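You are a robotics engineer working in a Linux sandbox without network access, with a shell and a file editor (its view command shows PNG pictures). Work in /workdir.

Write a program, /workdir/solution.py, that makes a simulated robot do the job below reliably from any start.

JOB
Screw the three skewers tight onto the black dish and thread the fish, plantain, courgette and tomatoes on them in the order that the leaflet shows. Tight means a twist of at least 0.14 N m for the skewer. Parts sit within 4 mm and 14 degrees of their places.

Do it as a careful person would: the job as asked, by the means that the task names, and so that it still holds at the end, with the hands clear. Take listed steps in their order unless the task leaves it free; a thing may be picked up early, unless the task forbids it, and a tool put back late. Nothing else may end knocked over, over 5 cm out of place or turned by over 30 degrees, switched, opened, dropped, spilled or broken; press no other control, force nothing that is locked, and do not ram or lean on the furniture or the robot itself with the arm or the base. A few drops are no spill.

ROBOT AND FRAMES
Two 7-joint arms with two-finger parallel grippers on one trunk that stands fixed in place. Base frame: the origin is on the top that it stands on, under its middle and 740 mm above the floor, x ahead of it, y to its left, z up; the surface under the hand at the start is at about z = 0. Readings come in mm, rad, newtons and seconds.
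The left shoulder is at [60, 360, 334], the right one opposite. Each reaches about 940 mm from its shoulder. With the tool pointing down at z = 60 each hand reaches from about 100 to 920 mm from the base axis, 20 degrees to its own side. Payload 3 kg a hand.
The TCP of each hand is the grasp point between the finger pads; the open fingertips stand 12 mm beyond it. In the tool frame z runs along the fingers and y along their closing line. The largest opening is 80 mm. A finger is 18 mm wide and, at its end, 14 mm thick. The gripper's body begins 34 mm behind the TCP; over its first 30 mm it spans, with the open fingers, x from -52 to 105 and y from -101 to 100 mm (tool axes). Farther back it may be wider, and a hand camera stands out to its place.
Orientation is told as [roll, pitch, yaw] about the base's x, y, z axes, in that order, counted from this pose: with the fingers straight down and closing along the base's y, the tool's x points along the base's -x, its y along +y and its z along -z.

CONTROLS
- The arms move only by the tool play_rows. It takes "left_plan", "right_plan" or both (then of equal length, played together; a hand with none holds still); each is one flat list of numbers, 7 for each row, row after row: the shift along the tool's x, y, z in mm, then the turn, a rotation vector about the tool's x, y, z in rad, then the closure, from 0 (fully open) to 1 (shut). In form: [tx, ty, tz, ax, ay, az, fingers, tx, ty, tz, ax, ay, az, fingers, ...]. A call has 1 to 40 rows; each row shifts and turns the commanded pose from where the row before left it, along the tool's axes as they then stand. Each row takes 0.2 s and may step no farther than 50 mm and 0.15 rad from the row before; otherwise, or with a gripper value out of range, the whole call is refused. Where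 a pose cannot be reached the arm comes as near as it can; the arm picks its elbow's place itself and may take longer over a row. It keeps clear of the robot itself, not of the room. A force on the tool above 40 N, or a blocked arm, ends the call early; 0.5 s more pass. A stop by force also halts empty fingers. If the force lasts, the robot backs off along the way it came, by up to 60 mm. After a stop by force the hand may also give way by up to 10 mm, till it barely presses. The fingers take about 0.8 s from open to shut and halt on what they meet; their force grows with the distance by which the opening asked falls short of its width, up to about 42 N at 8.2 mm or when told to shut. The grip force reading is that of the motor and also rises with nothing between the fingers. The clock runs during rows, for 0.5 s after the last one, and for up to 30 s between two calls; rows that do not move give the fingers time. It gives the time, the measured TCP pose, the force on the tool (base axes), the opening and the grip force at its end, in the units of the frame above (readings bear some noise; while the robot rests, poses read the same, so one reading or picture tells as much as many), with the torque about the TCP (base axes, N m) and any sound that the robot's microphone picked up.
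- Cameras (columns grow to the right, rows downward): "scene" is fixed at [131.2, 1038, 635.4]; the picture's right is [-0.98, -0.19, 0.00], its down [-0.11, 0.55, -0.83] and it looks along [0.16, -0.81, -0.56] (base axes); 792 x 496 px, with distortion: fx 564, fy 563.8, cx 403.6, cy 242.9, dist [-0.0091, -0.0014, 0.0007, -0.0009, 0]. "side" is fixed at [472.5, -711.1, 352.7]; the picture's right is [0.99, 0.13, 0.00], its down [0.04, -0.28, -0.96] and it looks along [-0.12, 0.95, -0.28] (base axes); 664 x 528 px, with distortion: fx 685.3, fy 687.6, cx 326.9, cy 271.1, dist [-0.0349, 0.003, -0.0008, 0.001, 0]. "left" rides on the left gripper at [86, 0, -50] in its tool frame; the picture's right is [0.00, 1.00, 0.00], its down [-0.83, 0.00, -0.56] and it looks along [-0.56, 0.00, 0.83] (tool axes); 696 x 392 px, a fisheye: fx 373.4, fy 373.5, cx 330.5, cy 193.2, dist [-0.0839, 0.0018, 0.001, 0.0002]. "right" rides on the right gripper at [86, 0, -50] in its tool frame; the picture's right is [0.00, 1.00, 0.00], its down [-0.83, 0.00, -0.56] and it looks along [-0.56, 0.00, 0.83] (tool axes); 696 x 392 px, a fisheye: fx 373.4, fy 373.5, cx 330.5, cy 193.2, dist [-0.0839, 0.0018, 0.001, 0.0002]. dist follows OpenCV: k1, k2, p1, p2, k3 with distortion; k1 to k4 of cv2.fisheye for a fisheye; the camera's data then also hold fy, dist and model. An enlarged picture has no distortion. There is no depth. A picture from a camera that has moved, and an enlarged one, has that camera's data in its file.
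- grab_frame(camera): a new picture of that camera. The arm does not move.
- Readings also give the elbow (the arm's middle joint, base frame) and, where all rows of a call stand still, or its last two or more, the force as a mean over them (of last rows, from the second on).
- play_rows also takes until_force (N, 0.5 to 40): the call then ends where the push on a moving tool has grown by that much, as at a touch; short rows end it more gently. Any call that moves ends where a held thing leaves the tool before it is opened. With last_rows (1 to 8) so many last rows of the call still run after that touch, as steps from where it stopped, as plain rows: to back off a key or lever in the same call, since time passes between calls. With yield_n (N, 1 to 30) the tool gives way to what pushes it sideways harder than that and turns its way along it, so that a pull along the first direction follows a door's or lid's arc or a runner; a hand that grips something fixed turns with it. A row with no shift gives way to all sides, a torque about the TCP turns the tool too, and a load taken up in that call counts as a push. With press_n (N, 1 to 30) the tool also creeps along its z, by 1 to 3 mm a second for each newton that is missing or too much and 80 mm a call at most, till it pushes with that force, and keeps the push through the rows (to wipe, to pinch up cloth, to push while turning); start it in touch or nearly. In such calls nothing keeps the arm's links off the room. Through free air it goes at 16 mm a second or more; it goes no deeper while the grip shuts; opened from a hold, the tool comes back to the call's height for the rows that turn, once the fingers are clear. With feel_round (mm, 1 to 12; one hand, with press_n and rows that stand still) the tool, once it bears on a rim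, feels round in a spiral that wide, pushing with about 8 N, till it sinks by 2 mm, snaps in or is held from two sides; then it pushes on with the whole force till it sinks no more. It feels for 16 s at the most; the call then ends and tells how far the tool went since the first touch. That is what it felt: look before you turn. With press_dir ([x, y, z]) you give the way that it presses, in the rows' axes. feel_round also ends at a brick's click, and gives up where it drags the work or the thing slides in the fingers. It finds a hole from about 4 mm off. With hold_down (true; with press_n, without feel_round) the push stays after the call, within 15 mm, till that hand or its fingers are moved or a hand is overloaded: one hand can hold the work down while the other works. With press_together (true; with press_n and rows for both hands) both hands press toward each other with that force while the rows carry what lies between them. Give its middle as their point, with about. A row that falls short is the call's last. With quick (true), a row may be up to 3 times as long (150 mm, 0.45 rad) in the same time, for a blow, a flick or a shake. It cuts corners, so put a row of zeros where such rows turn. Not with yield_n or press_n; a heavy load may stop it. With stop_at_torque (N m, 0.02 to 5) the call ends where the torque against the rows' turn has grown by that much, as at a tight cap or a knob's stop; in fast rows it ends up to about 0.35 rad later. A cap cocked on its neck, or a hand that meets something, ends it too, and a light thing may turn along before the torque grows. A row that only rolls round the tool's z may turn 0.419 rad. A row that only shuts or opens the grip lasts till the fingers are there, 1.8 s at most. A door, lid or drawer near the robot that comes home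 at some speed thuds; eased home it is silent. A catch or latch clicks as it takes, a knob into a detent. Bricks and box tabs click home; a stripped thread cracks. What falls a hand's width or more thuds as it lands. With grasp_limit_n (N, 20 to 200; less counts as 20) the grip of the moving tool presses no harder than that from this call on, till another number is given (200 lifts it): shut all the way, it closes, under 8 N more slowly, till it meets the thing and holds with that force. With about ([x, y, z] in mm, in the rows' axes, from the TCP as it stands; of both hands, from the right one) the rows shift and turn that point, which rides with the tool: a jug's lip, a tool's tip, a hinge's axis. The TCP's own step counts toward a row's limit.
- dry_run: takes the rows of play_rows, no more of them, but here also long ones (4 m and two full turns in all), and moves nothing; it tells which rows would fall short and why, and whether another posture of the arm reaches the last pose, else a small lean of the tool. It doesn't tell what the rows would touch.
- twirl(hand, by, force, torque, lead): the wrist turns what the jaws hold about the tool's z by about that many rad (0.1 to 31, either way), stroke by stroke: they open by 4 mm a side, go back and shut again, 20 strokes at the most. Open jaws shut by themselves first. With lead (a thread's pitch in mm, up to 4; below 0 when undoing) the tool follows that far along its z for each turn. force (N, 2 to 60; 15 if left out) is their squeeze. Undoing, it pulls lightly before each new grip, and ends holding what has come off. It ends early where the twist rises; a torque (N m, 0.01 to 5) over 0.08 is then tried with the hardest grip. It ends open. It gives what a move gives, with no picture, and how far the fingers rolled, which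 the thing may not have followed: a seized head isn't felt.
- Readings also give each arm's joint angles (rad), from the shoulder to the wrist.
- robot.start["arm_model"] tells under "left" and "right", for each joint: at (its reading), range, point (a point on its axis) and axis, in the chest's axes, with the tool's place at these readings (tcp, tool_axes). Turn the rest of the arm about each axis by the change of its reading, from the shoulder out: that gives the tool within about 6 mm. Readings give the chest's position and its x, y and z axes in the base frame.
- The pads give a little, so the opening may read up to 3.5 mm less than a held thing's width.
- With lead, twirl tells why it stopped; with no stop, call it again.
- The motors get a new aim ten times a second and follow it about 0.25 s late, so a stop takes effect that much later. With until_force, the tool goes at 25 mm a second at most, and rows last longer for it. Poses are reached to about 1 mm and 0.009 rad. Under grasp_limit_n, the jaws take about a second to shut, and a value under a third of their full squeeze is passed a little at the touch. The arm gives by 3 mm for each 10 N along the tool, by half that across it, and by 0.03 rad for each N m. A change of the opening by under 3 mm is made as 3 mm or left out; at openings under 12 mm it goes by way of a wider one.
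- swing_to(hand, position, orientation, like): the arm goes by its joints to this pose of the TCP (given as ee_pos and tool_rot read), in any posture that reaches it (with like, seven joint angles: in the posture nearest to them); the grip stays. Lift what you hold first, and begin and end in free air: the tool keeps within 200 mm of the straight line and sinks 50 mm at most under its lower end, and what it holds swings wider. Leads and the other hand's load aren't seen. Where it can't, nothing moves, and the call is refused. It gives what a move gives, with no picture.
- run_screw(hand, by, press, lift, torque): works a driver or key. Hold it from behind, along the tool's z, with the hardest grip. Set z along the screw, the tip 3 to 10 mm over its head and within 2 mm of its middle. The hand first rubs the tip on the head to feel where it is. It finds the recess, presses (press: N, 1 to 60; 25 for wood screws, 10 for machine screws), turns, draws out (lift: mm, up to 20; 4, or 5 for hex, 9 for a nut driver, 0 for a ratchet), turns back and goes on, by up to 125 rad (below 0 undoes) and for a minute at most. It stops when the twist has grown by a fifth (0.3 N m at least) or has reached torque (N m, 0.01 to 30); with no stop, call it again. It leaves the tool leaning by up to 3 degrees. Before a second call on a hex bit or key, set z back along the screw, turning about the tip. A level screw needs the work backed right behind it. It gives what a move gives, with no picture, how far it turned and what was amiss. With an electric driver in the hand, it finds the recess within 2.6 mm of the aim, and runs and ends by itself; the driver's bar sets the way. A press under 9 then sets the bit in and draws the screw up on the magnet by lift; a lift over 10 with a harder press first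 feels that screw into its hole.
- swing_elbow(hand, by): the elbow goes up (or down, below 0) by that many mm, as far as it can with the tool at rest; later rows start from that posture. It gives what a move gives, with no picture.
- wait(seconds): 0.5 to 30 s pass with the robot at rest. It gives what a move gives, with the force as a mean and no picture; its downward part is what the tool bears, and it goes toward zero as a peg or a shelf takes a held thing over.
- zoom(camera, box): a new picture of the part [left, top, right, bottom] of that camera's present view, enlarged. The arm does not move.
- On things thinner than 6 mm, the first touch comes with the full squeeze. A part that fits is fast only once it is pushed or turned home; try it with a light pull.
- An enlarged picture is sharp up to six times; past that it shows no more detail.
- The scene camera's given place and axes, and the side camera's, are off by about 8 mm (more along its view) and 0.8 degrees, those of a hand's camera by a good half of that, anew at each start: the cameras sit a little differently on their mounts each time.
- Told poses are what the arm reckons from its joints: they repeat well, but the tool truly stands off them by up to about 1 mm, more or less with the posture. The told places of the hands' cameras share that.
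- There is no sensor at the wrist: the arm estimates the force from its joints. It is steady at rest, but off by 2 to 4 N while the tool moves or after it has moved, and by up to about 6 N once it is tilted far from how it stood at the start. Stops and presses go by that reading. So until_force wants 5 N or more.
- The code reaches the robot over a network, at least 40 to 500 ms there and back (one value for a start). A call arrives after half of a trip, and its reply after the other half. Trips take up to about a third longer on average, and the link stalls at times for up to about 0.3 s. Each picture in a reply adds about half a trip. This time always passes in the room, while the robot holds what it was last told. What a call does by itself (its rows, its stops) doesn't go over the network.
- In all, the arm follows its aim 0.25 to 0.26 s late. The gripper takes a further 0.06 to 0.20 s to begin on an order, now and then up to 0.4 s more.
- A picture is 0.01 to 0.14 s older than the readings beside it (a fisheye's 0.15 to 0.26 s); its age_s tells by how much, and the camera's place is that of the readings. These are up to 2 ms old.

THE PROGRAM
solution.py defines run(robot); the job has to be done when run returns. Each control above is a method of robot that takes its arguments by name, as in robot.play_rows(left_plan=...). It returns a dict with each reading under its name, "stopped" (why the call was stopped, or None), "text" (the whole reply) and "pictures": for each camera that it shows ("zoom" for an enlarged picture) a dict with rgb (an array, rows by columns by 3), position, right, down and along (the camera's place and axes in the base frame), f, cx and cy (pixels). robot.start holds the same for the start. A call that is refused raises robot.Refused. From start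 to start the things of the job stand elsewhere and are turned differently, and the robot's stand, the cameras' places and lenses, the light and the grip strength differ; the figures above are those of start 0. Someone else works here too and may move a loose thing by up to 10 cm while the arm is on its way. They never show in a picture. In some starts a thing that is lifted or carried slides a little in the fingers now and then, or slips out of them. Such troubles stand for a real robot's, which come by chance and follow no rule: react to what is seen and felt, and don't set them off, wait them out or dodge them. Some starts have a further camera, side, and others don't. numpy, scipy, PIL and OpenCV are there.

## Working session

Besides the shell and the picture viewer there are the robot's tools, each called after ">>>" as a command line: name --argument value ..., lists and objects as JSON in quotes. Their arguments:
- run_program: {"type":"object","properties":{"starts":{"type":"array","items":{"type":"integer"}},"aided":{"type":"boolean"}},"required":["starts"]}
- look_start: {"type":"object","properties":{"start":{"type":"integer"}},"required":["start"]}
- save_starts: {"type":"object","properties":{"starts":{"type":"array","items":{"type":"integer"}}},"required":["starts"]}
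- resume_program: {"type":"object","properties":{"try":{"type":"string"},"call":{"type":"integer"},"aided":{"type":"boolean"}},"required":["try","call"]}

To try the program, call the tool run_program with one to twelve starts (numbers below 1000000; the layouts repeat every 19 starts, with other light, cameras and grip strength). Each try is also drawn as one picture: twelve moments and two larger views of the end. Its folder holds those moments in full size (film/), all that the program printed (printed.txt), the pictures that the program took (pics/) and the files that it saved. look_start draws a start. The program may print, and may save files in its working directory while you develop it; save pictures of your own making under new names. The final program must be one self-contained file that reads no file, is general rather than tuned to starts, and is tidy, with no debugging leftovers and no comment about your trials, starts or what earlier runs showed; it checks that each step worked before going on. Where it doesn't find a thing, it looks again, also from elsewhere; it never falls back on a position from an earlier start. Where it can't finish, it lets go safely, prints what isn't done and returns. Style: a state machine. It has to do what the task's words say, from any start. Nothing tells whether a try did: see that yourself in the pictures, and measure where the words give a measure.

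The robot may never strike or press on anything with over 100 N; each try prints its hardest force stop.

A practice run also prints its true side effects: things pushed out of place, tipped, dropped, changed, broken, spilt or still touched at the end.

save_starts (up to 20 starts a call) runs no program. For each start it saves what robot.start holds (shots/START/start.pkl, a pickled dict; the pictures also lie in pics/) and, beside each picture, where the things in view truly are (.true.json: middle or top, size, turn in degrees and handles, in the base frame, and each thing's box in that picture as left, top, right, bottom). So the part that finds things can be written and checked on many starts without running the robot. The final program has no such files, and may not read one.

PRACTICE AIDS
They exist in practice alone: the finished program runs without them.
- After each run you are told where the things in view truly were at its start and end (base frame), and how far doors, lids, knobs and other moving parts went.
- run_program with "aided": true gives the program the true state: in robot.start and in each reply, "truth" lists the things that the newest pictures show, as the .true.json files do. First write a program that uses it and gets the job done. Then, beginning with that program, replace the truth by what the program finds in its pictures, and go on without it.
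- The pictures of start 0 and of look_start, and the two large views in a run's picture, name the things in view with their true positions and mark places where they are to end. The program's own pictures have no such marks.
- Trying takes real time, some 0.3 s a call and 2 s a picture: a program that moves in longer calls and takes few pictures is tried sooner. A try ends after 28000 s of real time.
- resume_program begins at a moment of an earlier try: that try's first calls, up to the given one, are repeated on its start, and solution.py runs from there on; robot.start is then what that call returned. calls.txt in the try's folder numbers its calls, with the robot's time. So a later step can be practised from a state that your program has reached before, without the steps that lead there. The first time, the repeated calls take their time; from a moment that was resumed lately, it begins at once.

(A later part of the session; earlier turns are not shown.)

```bash
cd /workdir && cat src/g_plan.py
```

```text
from f_scene import *

CRUISE = 235.0
CRUISE_GAP = 15.0
LEAST_GAP = 2.5
STROKE = 3 * np.pi / TEETH  # a tooth and a half: a nut that follows the fingers looks most unlike before
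LEANS = np.radians([0, 15, 30, 45, 55, -15, -30, -45, -60, -75, 65, 75, 90])
YAWS = np.arange(24) * np.pi / 12


def clearance(obstacles, p, R, boxes):
    """How far the boxes of a hand at this pose keep from the obstacles, up to 25 mm."""
    local = (obstacles[:, :3] - p) @ R
    slack = obstacles[:, 3:] + 25
    near = ((local > boxes[:, 0].min(axis=0) - slack) & (local < boxes[:, 1].max(axis=0) + slack)).all(axis=1)
    outside = np.maximum(np.maximum(boxes[:, 0] - local[near, None], local[near, None] - boxes[:, 1]), 0)
    return (np.linalg.norm(outside, axis=2) - obstacles[near, 3:]).min(initial=25)


def gap(obstacles, p, R, boxes):
    """The clearance with the table and the wall counted in; the table's height is known best."""
    placed = corners(boxes).reshape(-1, 3) @ R.T + p
    return min(clearance(obstacles, p, R, boxes), 2 * placed[:, 2].min(), WALL + 25 - placed[:, 0].max())


def arm_gap(arm, obstacles, posture):
    """How far the forearm and the wrist keep from the wall and the obstacles."""
    points = arm.joints.forward(posture)[2]
    links = np.linspace(points[3], points[4], 4)[1:]
    others = obstacles[len(ROBOT_COLUMNS) :]
    nearest = np.linalg.norm(links[:, None] - others[:, :3], axis=2).min(initial=200)
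    return min(nearest, WALL + 25 - links[:, 0].max()) - 75


def around(obstacles, point, radius):
    """The robot's columns and the other obstacles near a point of the table."""
    near = np.linalg.norm(obstacles[:, :2] - point[:2], axis=1) < radius
    near[: len(ROBOT_COLUMNS)] = True
    return obstacles[near]


def cruise(held):
    """The height at which a hand, with what it holds, passes over the skewers."""
    return CRUISE + 95 * (held is not None and held.kind is SKEWER)


class Descent:
    """A hand's way down: from the top straight down to where it is ready, and on to its end."""

    def __init__(self, arm, p, R, opening, back=45 * UP, held=None, drawback=0.0, stroke=0.0):
        self.arm, self.p, self.R, self.opening = arm, p, R, opening
        self.held, self.drawback = held, drawback
        self.turned = turn("z", -stroke) @ R
        self.ready = p + back
        self.top = np.r_[self.ready[:2], cruise(held)]
        self.posture = None

    def possible(self, obstacles):
        """Whether the whole way is within reach and free."""
        joints, boxes = self.arm.joints, hand_boxes(self.opening)
        self.posture = posture = joints.posture(self.top, self.R)
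        for p, R in [(p, self.R) for p in np.linspace(self.top, self.p, 4)] + [(self.p, self.turned)]:
            posture = None if posture is None else joints.solve(p, R, posture, free=ELBOW_UP, margin=0.1)
            if posture is None or arm_gap(self.arm, obstacles, posture) < 5:
                return False
        way = np.r_[np.linspace(self.p, self.ready, 6), np.linspace(self.ready, self.top, 12)[1:]]
        gaps = [gap(obstacles, p, self.R, boxes) for p in way]
        return min(*gaps, gap(obstacles, self.p, self.turned, boxes)) >= LEAST_GAP and gaps[-1] > CRUISE_GAP

    def cost(self, obstacles):
        """Low for an upright hand with room round it, a relaxed wrist and a middling reach."""
        boxes = hand_boxes(self.opening)
        room = gap(obstacles, self.p, self.R, boxes)
        if room < LEAST_GAP:
            return np.inf
        lowest = self.p[2] + (corners(boxes) @ self.R[2]).min()
        beside = clearance(obstacles[obstacles[:, 2] + obstacles[:, 3] > lowest], self.p, self.R, boxes)
        out = self.p - 210 * self.R[:, 2] - self.arm.joints.shoulder
        twist = np.arccos(np.clip(-unit(out[:2]) @ unit(self.R[:2, 0] + 1e-6), -1, 1))
        lean = np.arccos(np.clip(-self.R[2, 2], -1, 1))
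        cramped = 0.2 * max(0, 12 - beside) + 0.1 * max(0, 5 - room)
        return cramped + 1.5 * lean + 0.1 * twist + abs(np.linalg.norm(out) - 450) / 400 + self.drawback


def usable(descents, obstacles):
    """Those of the descents that are possible, the best first."""
    descents = list(descents)
    if descents:
        obstacles = around(obstacles, descents[0].p, 400)
        nearby = around(obstacles, descents[0].p, 230)
        costs = [descent.cost(nearby) for descent in descents]
        yield from (descents[i] for i in np.argsort(costs) if costs[i] < np.inf and descents[i].possible(obstacles))


def free(arm, obstacles, posture, boxes):
    p, R = arm.joints.forward(posture)[:2]
    return gap(obstacles, p, R, boxes) > CRUISE_GAP - 3 and arm_gap(arm, obstacles, posture) > 0


def routes(arm, obstacles, goal, boxes):
    """The postures on each free way to the goal: straight there, or drawn in so as not to sweep wide."""
    start = arm.read("joint angles")
    drawn_in = [np.r_[a, DRAWN_IN, b] for a, b in np.linspace(start, goal, 3)[:, [0, 6]]]
    for stops in ([goal], [drawn_in[1], goal], [drawn_in[0], goal], [drawn_in[2], goal], [*drawn_in[::2], goal]):
        way = np.vstack([np.linspace(a, b, 9)[1:] for a, b in zip([start, *stops], stops)])[::-1]
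        if all(free(arm, obstacles, q, boxes) for q in way):
            yield stops


def viewpoint(target, R, shift=0.0):
    """The TCP's place from which the camera looks at the target, or by the shift beside it."""
    sight = R @ CAMERA_SIGHT
    p = target - R @ CAMERA + shift * R[:, 1]
    return p + sight * (CRUISE - p[2]) / sight[2]


def look_poses(arm, obstacles, target, earlier, wish=None):
    """Poses for a look at the target, from the best down; each differs from the earlier sights."""
    here, options = arm.aim, []
    for yaw, lean in itertools.product(YAWS[::2], np.radians([34, 17, 0, 50, 62])):
        R = hand_axes(yaw, lean)
        p, sight = viewpoint(target, R), R @ CAMERA_SIGHT
        apart = min([np.arccos(min(1, sight @ other)) for other in earlier], default=1)
        offsets = obstacles[:, :3] - target
        in_line = (offsets @ -sight > 40) & (np.linalg.norm(np.cross(offsets, sight), axis=1) < obstacles[:, 3] + 22)
        cost = np.linalg.norm(p - here[0]) / 400 + np.linalg.norm(rotvec(here[1].T @ R)) / 3
        cost += 2 * in_line.any() + 5 * max(0, 0.55 - apart) + (0 if earlier else 8 * (1 + sight[2]))
        cost += 0 if wish is None else 4 * (sight @ wish)
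        options.append((cost, p, R))
    for _, p, R in sorted(options, key=lambda option: option[0]):
        yield p, R


def taking(arm, thing, axes, p, R, **options):
    """The descent that takes a thing, and the thing as the tool's frame will have it."""
    held = Thing(thing.kind, (thing.centre - p) @ R, R.T @ axes)
    return Descent(arm, p, R, held.opening(), held=held, **options)


def grasps(arm, thing):
    """Ways to take a skewer near its tip, or a piece of food across its hole or else by its ends."""
    kind = thing.kind
    if kind is SKEWER:
        p = thing.centre + GRIP_HEIGHT * thing.axes[:, 2]
        for spin, lean in itertools.product(YAWS, LEANS[:5]):
            yield taking(arm, thing, thing.axes, p, thing.axes @ hand_axes(spin, lean))
        return
    hands = [(hand_axes(spin, lean), kind is FISH and i % 6 > 0) for i, spin in enumerate(YAWS) for lean in LEANS]
    hands += [(turn("x", np.pi / 2) @ hand_axes(0, lean), True) for lean in YAWS]
    for axes, (hand, awkward) in itertools.product((thing.axes, thing.axes @ turn("y", np.pi)), hands):
        R = axes @ hand
        if axes[2, 2] > -0.5 and R[2, 2] < -0.55 and R[2, 0] > -0.3 and abs(R[2, 1]) < 0.62:
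            up = unit(UP - R[2, 1] * R[:, 1])
            best, highest = (0, 8) if kind is TOMATO else (6, (kind.body @ axes.T @ up).max() + 3)
            for lift in np.arange(best / 2, highest, 2 if kind is TOMATO else 3):
                drawback = lift / 30 + max(0, lift - best - 3) / 4 + awkward
                yield taking(arm, thing, axes, thing.centre + lift * up, R, back=-45 * R[:, 2], drawback=drawback)


def carrying(arm, held, centre, axes, **options):
    """The descent that brings what the hand holds to this pose."""
    R = axes @ held.axes.T
    return Descent(arm, centre - R @ held.centre, R, held.opening(), held=held, **options)


def deliveries(arm, held, dish, post):
    """The descents that bring what the hand holds onto a stud or a skewer, turned as the leaflet shows."""
    kind = held.kind
    square = abs(held.axes[1, 2]) < 0.1 and (kind is not FISH or abs(held.axes[1]).max() > 0.99)
    if not (square and -0.3 < np.arctan2(held.axes[0, 2], -held.axes[2, 2]) < 1.05):
        return []
    spins = {FISH: [0], PLANTAIN: np.arange(5) * 0.4 * np.pi}.get(kind, YAWS)
    poses = [dish.axes @ turn("z", spin) for spin in spins]
    if kind is SKEWER:
        return [carrying(arm, held, dish.stud(post.index, NUT_TOP), axes, back=22 * UP) for axes in poses]
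    depth = 29 - held.centre @ held.axes[:, 2]
    back = (depth + kind.height / 2 + 12) * UP
    return [carrying(arm, held, dish.stud(post.index, TIP - depth), axes, back=back) for axes in poses]


def free_spots(scene, obstacles):
    """Places on the bare table with room for a hand, the roomiest and most central first."""
    taken = ~scene.bare
    for i, j in np.round((obstacles[:, :2] - FLOOR[0, 0]) / CELL).astype(int):
        if 0 <= i < taken.shape[0] and 0 <= j < taken.shape[1]:
            taken[i, j] = True
    room = ndimage.distance_transform_edt(~taken) * CELL
    worth = np.minimum(room, 70) - np.linalg.norm((FLOOR - [380, 0]) * [1.5, 1], axis=2) / 12
    worth[room < 36] = -np.inf
    spots = []
    while len(spots) < 8 and np.isfinite(worth.max()):
        spots.append(FLOOR[np.unravel_index(worth.argmax(), worth.shape)])
        worth[np.linalg.norm(FLOOR - spots[-1], axis=2) < 90] = -np.inf
    return spots


def upright(held):
    """The poses in which a held piece stands, or will fall upright, each with its drawback."""
    tilts = [0, 0.2, -0.2] if held.kind is TOMATO else [0, 0.25, -0.25, 0.5, -0.5]
    return [(held.axes.T @ turn("y", t) @ held.axes, 3 * abs(t)) for t in tilts if abs(held.axes[1, 2]) < 0.1]


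def set_downs(arm, held, spot, poses):
    """The descents that put the held piece on a spot, in one of these poses but turned any way round."""
    for yaw, (pose, drawback) in itertools.product(YAWS[::2], poses):
        axes = turn("z", yaw) @ pose
        lowest = (held.kind.body @ axes[2]).min()
        yield carrying(arm, held, np.r_[spot, 0.5 - lowest], axes, drawback=drawback)


def rod_grasps(arm, dish, post):
    """Ways to take a skewer on its stud with the hand upright, so that the wrist can spin it."""
    return [Descent(arm, dish.stud(post.index, NUT_TOP + GRIP_HEIGHT + 3), hand_axes(yaw), 40) for yaw in YAWS]


def nut_grasps(arm, dish, post):
    """Ways to take the nut with the hand leaning so that the rod passes beside palm and camera."""
    for yaw, roll in itertools.product(YAWS, np.radians([7, -7])):
        R = hand_axes(dish.numbers[2] + yaw, np.radians(40), roll)
        yield Descent(arm, dish.stud(post.index, NUT_TOP + 0.5), R, 40, 25 * UP, stroke=STROKE)
```

```bash
cd /workdir && sed -n 1,300p src/h_job.py
```

```text
from g_plan import *

# The leaflet's three skewers, from the one farthest from the dish's tab, each from the bottom up.
RECIPES = (
    (PLANTAIN, FISH, COURGETTE, TOMATO),
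    (COURGETTE, TOMATO, PLANTAIN, FISH),
    (FISH, COURGETTE, TOMATO, PLANTAIN),
)
MOST_TROUBLES = 14
NUT_GRIP = 32  # N; from 12 N on, the fingers slip round the nut only at a twist above 0.14 N m
THREAD_ANGLE = 19.6  # a little more than the thread's three turns
SURVEY_POSES = ((480, 403, 42), (480, 420, 12), (160, 420, 12), (160, 403, 42))  # y, x, lean
CALIBRATION_POSES = (  # yaw from the arm's own direction, lean, sideways shift
    (0, 34, 130),
    (0, 34, -130),
    (0, 5, 0),
    (90, 15, 0),
    (150, 5, 0),
    (-90, 15, 0),
    (-150, 5, 0),
    (60, 45, 0),
    (-60, 45, 0),
    (0, 55, 0),
    (0, 45, 70),
)


class Job:
    """The state machine. Each state does one step, checks it and gives the next state."""

    def __init__(self, robot):
        self.robot = robot
        self.arms = [Arm(robot, "left"), Arm(robot, "right")]
        self.scene = Scene(RECIPES)
        self.post = self.thing = self.held = self.descent = None
        self.surveys = self.troubles = self.misses = 0

    def run(self, state):
        while state:
            try:
                state = state()
            except (Trouble, self.robot.Refused) as trouble:
                print(f"{state.__name__}: {trouble}")
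                self.troubles += 1
                state = self.recover if self.troubles < MOST_TROUBLES + 6 else self.report

    # Getting about

    def use(self, arm):
        """Makes this the working arm, with the other one out of its way."""
        for other in self.arms:
            if other is not arm:
                self.park(other)
        self.arm = arm

    def park(self, arm):
        if not arm.parked:
            self.arm, side = arm, arm.outward
            if not any(self.go(np.array([x, side * 740, 430.0]), hand_axes(side * 1.3, 0.2)) for x in (150, 260)):
                raise Trouble(f"the {arm.side} arm has no way aside")
            arm.parked = True

    def go(self, p, R):
        """Brings the working hand to a pose in free air; False where there is no way."""
        arm, boxes = self.arm, hand_boxes(80)
        goal = arm.joints.posture(p, R)
        if goal is None:
            return False
        if self.held:
            load = self.held.balls()[:, :3]
            boxes = np.r_[boxes, [[load.min(axis=0) - 5, load.max(axis=0) + 5]]]
        arm.rise(cruise(self.held))
        for stops in routes(arm, self.scene.obstacles(self.held and self.thing), goal, boxes):
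            if all(arm.swing(*arm.joints.forward(q)[:2], q) for q in stops[:-1]):
                return arm.swing(p, R, goal)
        return False

    def begin(self, descents):
        """Brings a hand to the top of the first of these descents that it can get to."""
        for descent in itertools.islice(descents, 12):
            self.use(descent.arm)
            if self.go(descent.top, descent.R):
                self.descent = descent
                return True
        return False

    def with_either_arm(self, descents, without):
        """The usable descents of the working arm, and then those of the other."""
        for arm in sorted(self.arms, key=lambda arm: arm is not self.arm):
            yield from itertools.islice(usable(descents(arm), self.scene.obstacles(without)), 6)

    def lower(self, below=0.0, step=4, force=8):
        """Goes to the end of the descent, or so far below; gives by how much something stopped the hand."""
        descent = self.descent
        end = descent.p - below * UP
        stopped = self.arm.feel(end, descent.R, step, until_force=force)
        return np.linalg.norm(self.arm.pose()[0] - end) if stopped else 0.0

    def withdraw(self):
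        """Goes back up the way that the hand came down."""
        arm, descent = self.arm, self.descent
        if descent and arm.aim[0][2] < descent.ready[2] - 2:
            way = unit(descent.ready - descent.p)
            arm.move(arm.aim[0] + way * (descent.ready[2] - arm.aim[0][2]) / way[2], arm.aim[1], 12)
        self.descent = None
        arm.rise(cruise(self.held))

    def release(self, opening):
        self.arm.open(opening)
        self.held = None
        self.withdraw()

    def holds(self, held):
        """Whether the fingers have such a thing; a tomato may lie between them with next to no force."""
        arm, breadth = self.arm, held.breadth()
        if held.kind is TOMATO and arm.read("gripper_force") < 0.8:
            return arm.read("opening") < 35 and Glimpse(arm.picture(), TOMATO, arm.pose()[0]).found
        return arm.read("gripper_force") > 0.7 and 0.7 * breadth - 1 < arm.read("opening") < breadth + 7

    def held_pose(self):
        p, R = self.arm.pose()
        return p + R @ self.held.centre, R @ self.held.axes

    def look(self, target, earlier, wish=None):
        """A wide view of the target, along another sight than the earlier ones."""
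        for p, R in look_poses(self.arm, around(self.scene.obstacles(), target, 250), target, earlier, wish):
            if self.go(p, R):
                earlier.append(R @ CAMERA_SIGHT)
                return self.arm.picture()
        raise Trouble("there is no place to look from")

    def check_dish(self, view):
        """Measures the dish anew; False where it is not as it was, and had to be looked for."""
        scene, swell = self.scene, self.arm.swell
        hiding = [post.balls(scene.dish)[:, :3] for post in scene.posts]
        if self.held:
            hiding.append(Thing(self.held.kind, *self.held_pose()).balls()[:, :3])
        dish, quality = scene.dish.refitted([view.without(hiding)], swell, 10)
        if quality > 0.4 and np.linalg.norm(dish.stud(0, 0) - scene.dish.stud(0, 0)) < 8:
            scene.dish = dish
            return True
        self.withdraw()
        self.troubles += 0.5
        sights, views = [], []
        for _ in range(4):
            views.append(self.look(dish.stud(1, 15), sights))
            dish, quality = (scene.find_dish(views, swell) or dish).refitted(views, swell, 10)
            if quality > 0.5 and len(views) > 1:
                scene.dish = dish
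                return False
        raise Trouble("the dish is not to be seen")

    # States: getting to know the table

    def start(self):
        for arm in self.arms:
            p, R = arm.aim
            arm.feel(np.r_[p[:2], max(p[2], 400)], R, 35)
        return self.survey

    def survey(self):
        """Maps the table and lists the things on it, from somewhere else each time."""
        scene, views = self.scene, {}
        aside = (0, 1, -1)[self.surveys % 3]
        self.surveys += 1
        self.thing = None
        for arm in sorted(self.arms, key=lambda arm: arm is not self.arm):
            self.use(arm)
            arm.open(80)
            poses = [([x, arm.outward * y + 90 * aside, 430.0], np.radians(lean)) for y, x, lean in SURVEY_POSES]
            views[arm] = [arm.picture() for p, lean in poses if self.go(np.array(p), hand_axes(0.3 * aside, lean))]
        every = [view for some in views.values() for view in some]
        scene.map_table(every)
        dish = scene.find_dish(every)
        if dish is None:
            raise Trouble("the dish is not to be seen")
        scene.dish = dish
        for arm in sorted(self.arms, key=lambda arm: arm is not self.arm):
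            if not arm.mount.any():
                self.calibrate(arm, views[arm])
        scene.map_table(every)
        scene.find_things(every)
        return self.choose

    def calibrate(self, arm, surveyed):
        """Measures how a hand's camera sits on its mount, from the dish's outline in many views."""
        self.use(arm)
        dish, views = self.scene.dish, []
        target = dish.stud(1, 15)
        ahead = np.arctan2(*(target - arm.joints.shoulder)[1::-1])
        for yaw, lean, shift in CALIBRATION_POSES:
            R = hand_axes(ahead + np.radians(yaw), np.radians(lean))
            if len(views) < 6 and self.go(viewpoint(target, R, shift), R):
                views.append(arm.picture())
        near = [view for view in surveyed if np.linalg.norm((view.eye - target)[:2]) < 330]
        outlines = [outline for outline in (dish.outline(view, 28) for view in views + near) if len(outline.pixels) > 100]

        def misfit(x):
            for outline in outlines:
                outline.view.place(x[3:9])
            return np.concatenate([Dish(*x[:3]).misfit(outline, x[9]) for outline in outlines])

        if len(outlines) < 4:
            raise Trouble("too few views show the dish")
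        spread = [10, 10, 0.1, 3, 3, 3, 0.005, 0.005, 0.005, 0.3]
        either_way = [np.r_[dish.numbers + [0, 0, half_turn], np.zeros(6), -0.6] for half_turn in (0, np.pi)]
        x = max((fit(misfit, start, spread) for start in either_way), key=lambda x: agreement(misfit(x)))
        if agreement(misfit(x)) < 0.65:
            raise Trouble("the views of the dish do not agree")
        self.scene.dish, arm.mount, arm.swell = Dish(*x[:3]), x[3:9], x[9]
        for view in surveyed:
            view.place(arm.mount)

    def choose(self):
        """Picks the next step: first the skewers, from the middle one, then the food layer by layer."""
        posts = self.scene.posts
        layer = min(post.threaded for post in posts)
        self.thing, self.misses = None, 0
        self.post = next((post for post in (posts[1], posts[0], posts[2]) if not post.tight), None)
        if layer == len(RECIPES[0]) or self.troubles >= MOST_TROUBLES:
            return self.finish
        if self.post is None:
            wanted = [(post, post.recipe[layer]) for post in posts if post.threaded == layer]
        elif self.post.has_skewer:
            return self.tighten if self.post.screwed else self.screw
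        else:
            wanted = [(self.post, SKEWER)]
        things = [(post, thing) for post, kind in wanted for thing in self.scene.loose if thing.kind is kind]
        if not things:
            raise Trouble(f"no {wanted[0][1].name} is to be seen")
        arm, self.post, self.thing = min(((arm, *pair) for arm in self.arms for pair in things), key=self.effort)
        self.use(arm)
        return self.locate

    def effort(self, option):
        arm, post, thing = option
        places = np.array([thing.centre, self.scene.dish.stud(post.index, 0)])
        reach = np.linalg.norm((places - arm.joints.shoulder)[:, :2], axis=1)
        strain = np.maximum(350 - reach, 0) / 150 + np.maximum(reach - 620, 0) / 60
        return strain.sum() + 0.5 * (arm is not self.arm) + thing.failures

    # States: fetching a thing

    def locate(self):
        """Measures the chosen thing's pose from two or more sides."""
        thing, glimpses, sights, wish = self.thing, [], [], None
        self.arm.open(80)
        for _ in range(6):
            wide, before = self.look(thing.centre, sights, wish), thing.centre
            place = self.scene.follow(wide).get(thing, thing.centre)
            if thing.centre is not before:
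                glimpses = []
            glimpse = Glimpse(self.arm.enlarged(wide, place, 45), thing.kind, place, 12)
            glimpses += [glimpse] * int(glimpse.found)
            if len(sights) > len(glimpses) + 2:
                break
            if len(glimpses) < 2:
                continue
            centre, axes, quality = resting_pose(glimpses, place)
            if quality < 0.55:
                glimpses = glimpses[-1:]
                continue
            turned = skin_sides([g.view for g in glimpses], centre, axes) if thing.kind is FISH else [axes]
            thing.centre, thing.axes = centre, turned[0]
            if len(turned) == 1 or len(glimpses) > 3:
                return self.pick
            wish = unit(sum(-axes[:, 1] * [1, 1, 0] for axes in turned[:2]) + 0.01 * turned[0][:, 1] * [-1, -1, 0])
        raise Trouble(f"the {thing.kind.name} is not where it was")

    def to_post(self, arm, held):
        """The usable descents that bring a held thing onto its post."""
        scene = self.scene
        return usable(deliveries(arm, held, scene.dish, self.post), scene.obstacles(self.post, self.thing))

    def to_stand(self, arm, held):
        """Those that stand it where it can be taken anew: a skewer on its peg, a piece on the bare table."""
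        if held.kind is not SKEWER:
            return self.to_table(arm, held, upright(held))
        descents = (carrying(arm, held, self.thing.centre, turn("z", yaw)) for yaw in YAWS)
        return usable(descents, self.scene.obstacles(self.thing))

    def to_table(self, arm, held, poses=None):
        """Those that put it on the bare table, as it lay unless poses are given."""
        obstacles = self.scene.obstacles(self.thing)
        for spot in free_spots(self.scene, obstacles):
            yield from usable(set_downs(arm, held, spot, [(self.thing.axes, 0)] if poses is None else poses), obstacles)

    def good_grasps(self):
        """The usable grasps from which the thing can be brought to its post, then those that lead to a new grip."""
        obstacles, verdicts = self.scene.obstacles(self.thing), {}
        arms = sorted(self.arms, key=lambda arm: arm is not self.arm)
        for ways, arm in itertools.product((self.to_post, self.to_stand, self.to_table), arms):
            for grasp in usable(grasps(arm, self.thing), obstacles):
                held = grasp.held
                shape = held.axes if held.kind is FISH else held.axes[:, 2]
                key = ways, arm, tuple(shape.round(1).ravel()), held.centre.round(-1).sum()
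                if key not in verdicts:
                    verdicts[key] = any(ways(arm, held))
                if verdicts[key]:
```

```bash
cd /workdir && sed -n 300,560p src/h_job.py; cat src/dev.py; cat build.py
```

```text
                if verdicts[key]:
                    yield grasp

    def pick(self):
        """Takes the thing, after a last look from close by."""
        thing = self.thing
        if not self.begin(self.good_grasps()):
            print(f"pick: there is no way to take this {thing.kind.name}")
            thing.failures += 3
            self.troubles += 1
            return self.choose
        arm, grasp = self.arm, self.descent
        arm.open(grasp.opening)
        arm.move(grasp.ready, grasp.R)
        wide = arm.picture()
        glimpse = Glimpse(wide, thing.kind, thing.centre)
        centre, _, quality = adjusted([glimpse], thing.centre, thing.axes, 3 * np.eye(3)[:2])
        if quality < 0.4 or np.linalg.norm(centre - thing.centre) > 4:
            self.withdraw()
            thing.failures += 0.5
            self.troubles += 0.25
            return self.locate if self.troubles < MOST_TROUBLES else self.finish
        shift = (centre - thing.centre) / 2
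        thing.centre, grasp.p = thing.centre + shift, grasp.p + shift
        if self.lower(step=5) > 3:
            raise Trouble(f"something stopped the hand short of the {thing.kind.name}")
        if thing.kind is TOMATO:
            arm.ease_shut(33.2, 30.3)
        else:
            arm.shut(200 if thing.kind is SKEWER else 20)
        if not self.holds(grasp.held):
            raise Trouble(f"the fingers did not get the {thing.kind.name}")
        self.held = grasp.held
        self.held.centre += (grasp.p - arm.pose()[0]) @ grasp.R * [1, 0, 1]
        self.withdraw()
        return self.carry

    def carry(self):
        """Brings the held thing over its post, or sets it down where this grip will not do."""
        self.check_hold()
        return self.align if self.begin(self.to_post(self.arm, self.held)) else self.set_down

    def check_hold(self):
        if not self.holds(self.held):
            raise Trouble(f"the {self.held.kind.name} has slipped out of the fingers")

    def slide(self, wide):
        """How far the held piece has slid in the fingers, across the camera's sight; a fish's skin does not show."""
        (centre, axes), R = self.held_pose(), self.arm.pose()[1]
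        if self.held.kind is FISH and self.held.axes[0, 1] < -0.3:
            return 0.0
        across = unit(np.cross(centre - wide.eye, R[:, 1]))
        found = adjusted([Glimpse(wide, self.held.kind, centre, 14)], centre, axes, [4 * across, R[:, 1]])[0]
        return (found - centre) @ across

    def find_nut(self, wide):
        """Measures where the held skewer's nut hangs; far aside means that it has turned in the fingers."""
        (centre, axes), (p, R), held = self.held_pose(), self.arm.pose(), self.held
        glimpse = Glimpse(self.arm.enlarged(wide, centre, 45), SKEWER, centre, 18)
        aside = [4 * np.cross(R[:, 1], axes[:, 2]), R[:, 1]]
        for shifts in (aside, [*aside, 4 * axes[:, 2]]):
            found, _, quality = adjusted([glimpse], centre, axes, shifts)
            if quality > 0.6:
                found = (found - p) @ R
                angle = np.arctan2(*found[::2]) - np.arctan2(*held.centre[::2])
                held.centre, held.axes = found, turn("y", angle * (abs(angle) > 0.045)) @ held.axes
                return

    def align(self):
        """Measures the dish and the held thing, and brings the two into line."""
        arm = self.arm
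        for _ in range(4):
            wide = arm.picture()
            self.check_hold()
            if not self.check_dish(wide):
                return self.carry
            self.scene.follow(wide, self.thing)
            if self.held.kind is SKEWER:
                self.find_nut(wide)
            elif abs(self.slide(wide)) > 4:
                return self.set_down
            p, R = arm.aim
            options = deliveries(arm, self.held, self.scene.dish, self.post)
            descent = max(options, key=lambda option: np.trace(option.R @ R.T), default=None)
            if descent is None or not descent.possible(self.scene.obstacles(self.post, self.thing)):
                self.withdraw()
                self.troubles += 0.5
                return self.carry
            self.descent = descent
            if np.linalg.norm((descent.ready - p)[:2]) > 15:
                arm.rise(descent.top[2])
                arm.move(descent.top, descent.R)
            arm.move(descent.ready, descent.R, 25)
            if np.linalg.norm(descent.ready - p) < 5:
                return self.seat if self.held.kind is SKEWER else self.thread
        raise Trouble(f"the {self.held.kind.name} does not come into line")

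    def set_down(self):
        """Puts the held thing on the table, or a skewer back on its peg."""
        self.withdraw()
        self.check_hold()
        if not any(self.begin(ways(self.arm, self.held)) for ways in (self.to_stand, self.to_table)):
            raise Trouble(f"there is no room for the {self.held.kind.name}")
        descent = self.descent
        self.arm.move(descent.ready, descent.R)
        self.lower(below=2, force=6)
        self.thing.centre, self.thing.axes = self.held_pose()[0], None
        self.troubles += 0.25
        self.release(descent.opening + 10)
        return self.locate if self.troubles < MOST_TROUBLES else self.finish

    # States: fitting a thing

    def seat(self):
        """Sets the skewer's nut over the stud."""
        arm = self.arm
        self.lower(below=1, step=2, force=6)
        if self.held_pose()[0][2] > NUT_TOP + 8:
            arm.feel(*arm.aim, press_n=6, feel_round=4, press_dir=(-UP @ arm.aim[1]).tolist())
        self.check_hold()
        if self.held_pose()[0][2] > NUT_TOP + 8:
            raise Trouble("the nut does not go over the stud")
        self.scene.loose.remove(self.thing)
        self.post.has_skewer, self.held, self.thing = True, None, None
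        if arm.aim[1][2, 2] > -0.998:
            self.release(40)
        return self.screw

    def screw(self):
        """Spins the skewer down its thread till it stops."""
        scene, post = self.scene, self.post
        if not self.descent:
            self.reach_post(rod_grasps)
            if not 2.5 < self.arm.shut(200) < 12:
                raise Trouble("the fingers did not get the skewer")
        left, stopped = THREAD_ANGLE, None
        while left > 1 and not stopped:
            rolled, stopped = self.arm.twirl(left)
            left -= max(rolled, 3)
        if stopped and not ("too hard" in stopped or "twist" in stopped):
            raise Trouble(stopped)
        post.screwed = True
        self.release(26)
        return self.tighten

    def reach_post(self, ways):
        """Brings open fingers round a part of the post's skewer."""
        scene, post = self.scene, self.post
        if not self.begin(self.with_either_arm(lambda arm: ways(arm, scene.dish, post), post)):
            raise Trouble("there is no way to the skewer")
        arm, descent, before = self.arm, self.descent, scene.dish.stud(post.index, 0)
        arm.open(descent.opening)
        if not self.check_dish(arm.picture()):
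            return self.reach_post(ways)
        shift = scene.dish.stud(post.index, 0) - before
        descent.p = descent.p + shift
        arm.move(descent.top + shift, descent.R)
        if self.lower(step=6) > 3:
            raise Trouble("something stopped the hand short of the skewer")

    def tighten(self):
        """Turns the nut, stroke by stroke, till its teeth show that it stands while the firm grip slips round it."""
        self.reach_post(nut_grasps)
        arm, post, teeth = self.arm, self.post, []
        (p, R), nut = arm.aim, self.scene.dish.stud(post.index, NUT_TOP)
        for stroke in range(7):
            if not 18 < arm.shut(NUT_GRIP) < 31 or arm.read("gripper_force") < 12:
                raise Trouble("the fingers did not get the nut")
            arm.move(p, self.descent.turned, 20)
            arm.open(34)
            arm.move(p, R)
            if stroke:
                teeth.append(knurl(arm.enlarged(arm.picture(), nut, 22), nut))
            post.tight = len(teeth) > 1 and np.cos(teeth[-1] - teeth[-2]).mean() > 0.4
            if post.tight:
                break
        self.withdraw()
        post.screwed = post.tight
        self.troubles += 2 * (not post.tight)
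        return self.choose

    def mouth(self):
        """The place of the lower end of the held piece's hole."""
        centre, axes = self.held_pose()
        return centre - self.held.kind.height / 2 * axes[:, 2]

    def thread(self):
        """Lowers the piece over the skewer's tip, feeling round for its hole if need be, and lets it slide down."""
        arm, kind, R = self.arm, self.held.kind, self.descent.R
        above = self.scene.dish.stud(self.post.index, TIP + 3)
        aside = [3.5 * turn("z", np.radians(way)) @ np.cross(UP, R[:, 1]) for way in (0, 180, 60, 240, 120, 300)]
        before = self.slide(arm.picture()) if kind is TOMATO else 0.0
        for offset in [0 * UP, *aside]:
            for _ in range(3):
                shift = above + offset - self.mouth()
                if np.linalg.norm(shift) > 0.7:
                    arm.nudge(shift)
            start = arm.aim[0]
            stopped = arm.feel(start - 14 * UP, R, 1.2, until_force=6)
            if self.mouth()[2] < TIP - 4:
                break
            arm.rise(start[2])
        else:
            print(f"thread: the {kind.name} does not go over the tip")
            return self.set_down
        self.check_hold()
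        if kind is TOMATO and abs(self.slide(arm.picture()) - before) > 2.5:
            print("thread: the tip has pushed the tomato aside")
            return self.set_down
        if not stopped:
            arm.feel(np.r_[start[:2], self.descent.p[2]], R, 3, until_force=6)
        self.release(self.descent.opening)
        return self.inspect

    def inspect(self):
        """Looks whether the piece has come to rest where it belongs."""
        post, kind, dish = self.post, self.thing.kind, self.scene.dish
        place, sights = dish.stud(post.index, post.level(post.threaded) + kind.height / 2), []
        for looks in range(3):
            wide = self.look(place, sights) if looks else self.arm.picture()
            glimpse = Glimpse(self.arm.enlarged(wide, place, 45), kind, place, 14)
            centre, _, quality = adjusted([glimpse], place, dish.axes, np.diag([1, 1, 8]), [0.2 * UP])
            if quality > 0.3 and np.linalg.norm(centre - place) < 8:
                self.scene.loose.remove(self.thing)
                post.threaded += 1
                return self.choose
        raise Trouble(f"the {kind.name} is not in its place")

    # States: mishaps and the end

    def recover(self):
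        """Backs off, and goes on with what the hand still holds or else takes stock."""
        arm = self.arm
        arm.call("wait", seconds=0.5)
        if self.thing:
            self.thing.failures += 1
        if self.held and self.holds(self.held):
            self.withdraw()
            self.misses += 1
            return self.carry if self.misses % 3 and self.troubles < MOST_TROUBLES else self.set_down
        self.release(max(arm.read("opening") + 8 * (self.held is not None or arm.closure == 1), 30))
        return self.survey if self.troubles < MOST_TROUBLES else self.finish

    def finish(self):
        for arm in sorted(self.arms, key=lambda arm: arm is not self.arm):
            self.park(arm)
        return self.report

    def report(self):
        for post in self.scene.posts:
            missing = [kind.name for kind in post.recipe[post.threaded :]]
            if not post.tight:
                print(f"Not done: skewer {post.index + 1} is not screwed tight.")
            if missing:
                print(f"Not done: skewer {post.index + 1} lacks {', '.join(missing)}.")


def run(robot):
    job = Job(robot)
    job.run(job.start)
# ---- development hooks
import pickle,time as _t,os,glob,sys as _sys
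RESUME=None
np.set_printoptions(suppress=True,precision=2,linewidth=200)
D=dict(time=0,truth=[],shots=[],state='',n=0,job=None)
def _kind(n): return {k.name:k for k in (*KINDS,SKEWER)}[n]
class _P(pickle.Pickler):
    def persistent_id(s,o):
        if isinstance(o,Kind): return ('kind',o.name)
        if isinstance(o,Proxy): return ('robot',)
        if isinstance(o,type) and o.__name__ in('Job','Arm','Scene','Dish','WoodenBoard','BlueBoard','Post','Thing','Descent','Kinematics'): return ('class',o.__name__)
        if isinstance(o,dict) and 'pictures' in o: return ('reading',{k:v for k,v in o.items() if k not in('pictures','truth')})
class _U(pickle.Unpickler):
    def persistent_load(s,p): return _kind(p[1]) if p[0]=='kind' else D['robot'] if p[0]=='robot' else globals()[p[1]] if p[0]=='class' else p[1]
_L=open('log.txt','a')
_print=print
def print(*a,**k): _print(*a,file=_L,flush=True); _print(*a) if not str(a[0]).startswith(('  ','==')) else None
def log(*a): print('  ',*a)
class Proxy:
    def __init__(s,r): s.r=r; s.start=r.start; s.Refused=r.Refused
    def __getattr__(s,n):
        def f(**k):
            D['n']+=1
            try: r=getattr(s.r,n)(**k)
            except s.Refused as e: log('REFUSED',n,str(e)[:80],np.round(k.get('position',0))); raise
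            D['time']=r.get('time',D['time'])
            if r.get('pictures'):
                T=r.get('truth') or []; D['truth']=T['things'] if isinstance(T,dict) else T
            h=k.get('hand') or ('left' if 'left_plan' in k else 'right')
            extra=[l for l in r['text'].split('\n') if not l.startswith(('left','right','chest','time','stopped'))] if n in('twirl','play_rows','swing_to','wait') else []
            if r.get('stopped') or any(extra) or any(x in k for x in('until_force','stop_at_torque','grasp_limit_n','press_n')):
                log('#%d'%D['n'],n,{a:b for a,b in k.items() if a in('until_force','stop_at_torque','grasp_limit_n','press_n')},r[h+'_ee_pos'],'F',r[h+'_force'],'Tz',r[h+'_ft_torque'][2],'op',r[h+'_opening'],r[h+'_gripper_force'],(r['stopped'] or '')[:110].replace('the force on the tool changed by as much as was asked; the commanded pose now lies on the row','TOUCH'),' | '.join(extra)[:300])
            return r
        return f
def truth_of(kind,c):
    T=[t for t in D['truth'] if kind.name in t['name'] and t['size'][0]<60]
    if not T: return ''
    def cen(t): return np.array(t['centre'],float)-([0,0,54] if kind is SKEWER else 0)
    t=min(T,key=lambda t:np.linalg.norm(cen(t)-c)); return 'err %s tilt %s yaw %s'%((c-cen(t)).round(1),t['tilt'],t['yaw'])
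def _pose(A): return 'tilt %.0f yaw %.0f'%(np.degrees(np.arccos(min(1,A[2,2]))),np.degrees(np.arctan2(A[1,0],A[0,0])))
_adj=adjusted
def adjusted(g,c,A,*a,**k):
    r=_adj(g,c,A,*a,**k); who=_sys._getframe(1).f_code.co_name
    if who not in('fit_piece','<listcomp>','slide'): log(who,g[0].kind.name,r[0].round(1),'d',(r[0]-c).round(1),_pose(r[1]),'q %.2f'%r[2],'||',truth_of(g[0].kind,r[0]))
    return r
_fp=fit_piece
def fit_piece(g):
    r=_fp(g); log('fit',len(g),r[0].round(1),_pose(r[1]),'q %.2f'%r[2],'||',truth_of(g[0].kind,r[0])); return r
_rf=Dish.refitted
def _refitted(s,*a):
    d,q=_rf(s,*a); log('dish',d.numbers.round(3),'d',(d.numbers-s.numbers).round(2),'q %.2f'%q); return d,q
Dish.refitted=_refitted
_cal=Job.calibrate
def _calibrate(s,arm,v):
    _cal(s,arm,v); log('calibrated',arm.side,arm.mount[:3],np.degrees(arm.mount[3:]),'swell %.2f'%arm.swell,s.scene.dish.numbers,[(t['centre'],t['yaw']) for t in D['truth'] if 'dish' in t['name']])
Job.calibrate=_calibrate
_beg=Job.begin
def _begin(s,d):
    r=_beg(s,d)
    if r: d=s.descent; log('descent',d.arm.side,d.p.round(),'yaw %.0f lean %.0f roll %.0f'%(np.degrees(np.arctan2(-d.R[0,1],d.R[1,1])),np.degrees(np.arcsin(d.R[2,0])),np.degrees(np.arcsin(d.R[2,1]))),d.held and (d.held.centre.round(1),d.held.axes[:,2].round(2)))
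    else: log('no descent')
    return r
Job.begin=_begin
_view=Arm.view
def _v(s,pic):
    v=_view(s,pic); j=D['job']; q={k:x for k,x in pic.items() if k!='rgb'}; q['png']=cv2.imencode('.png',pic['rgb'])[1]
    D['shots'].append(dict(state=D['state'],n=D['n'],hand=s.side,pic=q,p=s.pose()[0],R=s.pose()[1],mount=s.mount,T=s.table,swell=s.swell,opening=float(s.read('opening')),truth=D['truth'],kind=j.thing and j.thing.kind.name,
        thing=j.thing and (j.thing.centre,j.thing.axes),held=j.held and (j.held.centre,j.held.axes),dish=j.scene.dish and j.scene.dish.numbers,post=j.post and (j.post.index,j.post.threaded)))
    return v
Arm.view=_v
_ease=Arm.ease_shut
def _e(s,*a):
    n=D['n']; _ease(s,*a); log('eased',D['n']-n,'%.2f'%(80-80*s.closure),s.read('opening'),s.read('gripper_force'))
Arm.ease_shut=_e
_slide=Job.slide
def _s(s,w):
    r=_slide(s,w); c=s.held_pose()[0]; log('slide %.1f'%r,'grip',s.arm.read('opening'),s.arm.read('gripper_force'),truth_of(s.held.kind,c)); return r
Job.slide=_s
_feel=Arm.feel
def _f(s,p,R,step=3,**k):
    r=_feel(s,p,R,step,**k); j=D['job']
    if D['state']=='thread' and j.held and 'until_force' in k: log('depth %.1f'%(TIP-j.mouth()[2]),'off',(j.mouth()-j.scene.dish.stud(j.post.index,0))[:2].round(1),'STOP' if r else '')
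    return r
Arm.feel=_f
_kn=knurl
def knurl(v,c):
    k=_kn(v,c); log('knurl','%.2f'%np.cos(k-D.get('k',k)).mean(),[t['yaw'] for t in D['truth'] if np.linalg.norm(np.array(t['centre'][:2])-c[:2])<6 and t['centre'][2]>50]); D['k']=k; return k
def peek(s,tag):
    if not D['truth']: return
    D['robot'].grab_frame(camera='scene'); log('TRUTH',tag,[(t['centre'],t['yaw'],t['tilt']) for t in D['truth'] if np.linalg.norm(np.array(t['centre'][:2])-s.scene.dish.stud(s.post.index,0)[:2])<25])
_tw=Arm.twirl
def _twirl(s,a):
    r=_tw(s,a); peek(D['job'],'twirl'); return r
Arm.twirl=_twirl
def _wrap(name):
    f=getattr(Job,name)
    def g(s):
        D['state']=name
        with open('st_%04d_%s.pkl'%(D['n'],name),'wb') as o: _P(o).dump(s)
        print('== #%d t=%.0f cpu=%.0f %s %s %s'%(D['n'],D['time'],_t.process_time(),name,s.arm.side,(s.thing.kind.name,s.thing.centre.round(),s.post.index) if s.thing else ''),flush=True)
        r=f(s)
        if name in('tighten','inspect'): peek(s,name)
        if name=='survey': log([(t.kind.name[:4],*t.centre[:2].round().astype(int).tolist()) for t in s.scene.loose])
        return r
    g.__name__=name; setattr(Job,name,g)
for _n in [n for n in 'start survey choose locate pick carry align set_down seat screw tighten thread inspect recover finish report push_down raise_skewer review'.split() if hasattr(Job,n)]: _wrap(_n)
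def run(robot):
    D['robot']=robot=Proxy(robot)
    try:
        if RESUME:
            job=_U(open(RESUME,'rb')).load(); n,state=os.path.basename(RESUME)[3:-4].split('_',1); D['n']=int(n)
        else: job,state=Job(robot),'start'
        D['job']=job; job.run(getattr(job,state))
    finally: pickle.dump(D['shots'],open('shots.pkl','wb'))
import sys,re,glob
out=[open('/workdir/src/00_head.txt').read()]
for f in sorted(glob.glob('/workdir/src/[a-h]_*.py')):
    out.append(re.sub(r'^from [a-h]_\w+ import \*\n','',open(f).read(),flags=re.M).strip('\n'))
s=out[0]+'\n'+out[1]
for part in out[2:]: s+=('\n\n\n')+part
s+='\n'
if 'dev' in sys.argv: s+='\n\n'+open('/workdir/src/dev.py').read().replace('RESUME=None','RESUME=%r'%(sys.argv[2] if len(sys.argv)>2 else None))
open('/workdir/solution.py','w').write(s); print(len(s.split('\n')),'lines')
```

```bash
cd /workdir; ls runs | tail -20; cat tmp/f; cat tmp/x.sh; cat tmp/e6.py
```

```text
027_start21
028_start21
029_start21
029_start3
030_start21
031_start21
031_start3
032_start23
032_start24
032_start25
032_start28
033_start23
033_start24
033_start25
033_start28
034_start29
034_start31
034_start33
034_start34
034_start35
#!/bin/bash
# filtered log
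/workdir/tmp/lg $1 $2 $3 | grep -v "^ #.*'uf': 8.* $\|^ dish\|'lim': 32\|knurl sk\|TRUTH tw" | sed -e 's/F \[[^]]*\] Tz [^ ]* //; s/\.\([], ]\)/\1/g; s/[()]//g' | cut -c1-150
#!/bin/bash
cd /workdir; f=$(ls /workdir/runs/$1/st_$(printf %04d $2)_*.pkl | tail -1); echo $f; python build.py dev $f; [ -n "$3" ] && cat $3 >> solution.py; true
def choose(s):
    s.post=s.scene.posts[1]; D['state']='locate'
    for t in sorted(s.scene.loose,key=lambda t:-t.centre[1]):
        s.thing=t; s.use(s.arms[int(t.centre[1]<0)]); log('LOCATE',t.kind.name,t.centre.round())
        try: s.locate()
        except Trouble as e: print('locate',e)
    s.thing=None
    with open('all.pkl','wb') as o: _P(o).dump(s)
    rng=np.random.default_rng(int(s.scene.dish.numbers[0]))
    for k,t in enumerate([t for t in s.scene.loose if t.kind is SKEWER]):
        s.thing=t
        try:
            s.locate(); s.pick(); f=(0.45,0.7,1.0)[k]
            goal=t.centre*(1-f)+f*s.scene.dish.stud(1,0)+rng.normal(0,25,3); p,R=s.arm.aim
            goal[2]=p[2]; s.arm.move(goal,turn('z',0)@R@turn('y',0.06)); s.arm.open(40); s.held=None; s.scene.loose.remove(t)
        except Trouble as e: print('drop',e); s.held=None; s.arm.open(40); s.withdraw()
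    s.thing=None; s.arm.call('wait',seconds=3); s.surveys=0
    Job.survey(s); D['state']='lying'; s.use(s.arms[1]); s.arm.open(80); D['robot'].grab_frame(camera='scene')
    T=[t for t in D['truth'] if t['name']=='skewer']; _print([(t['centre'],t['tilt'],t['yaw']) for t in T])
    for t in T:
        c=np.array(t['centre'],float); sights=[]
        try:
            for _ in range(3):
                w=s.look(c,sights); s.arm.enlarged(w,c,110)
        except Trouble as e: print('look',e)
    return s.finish
Job.choose=choose; Job.report=lambda s:None
```

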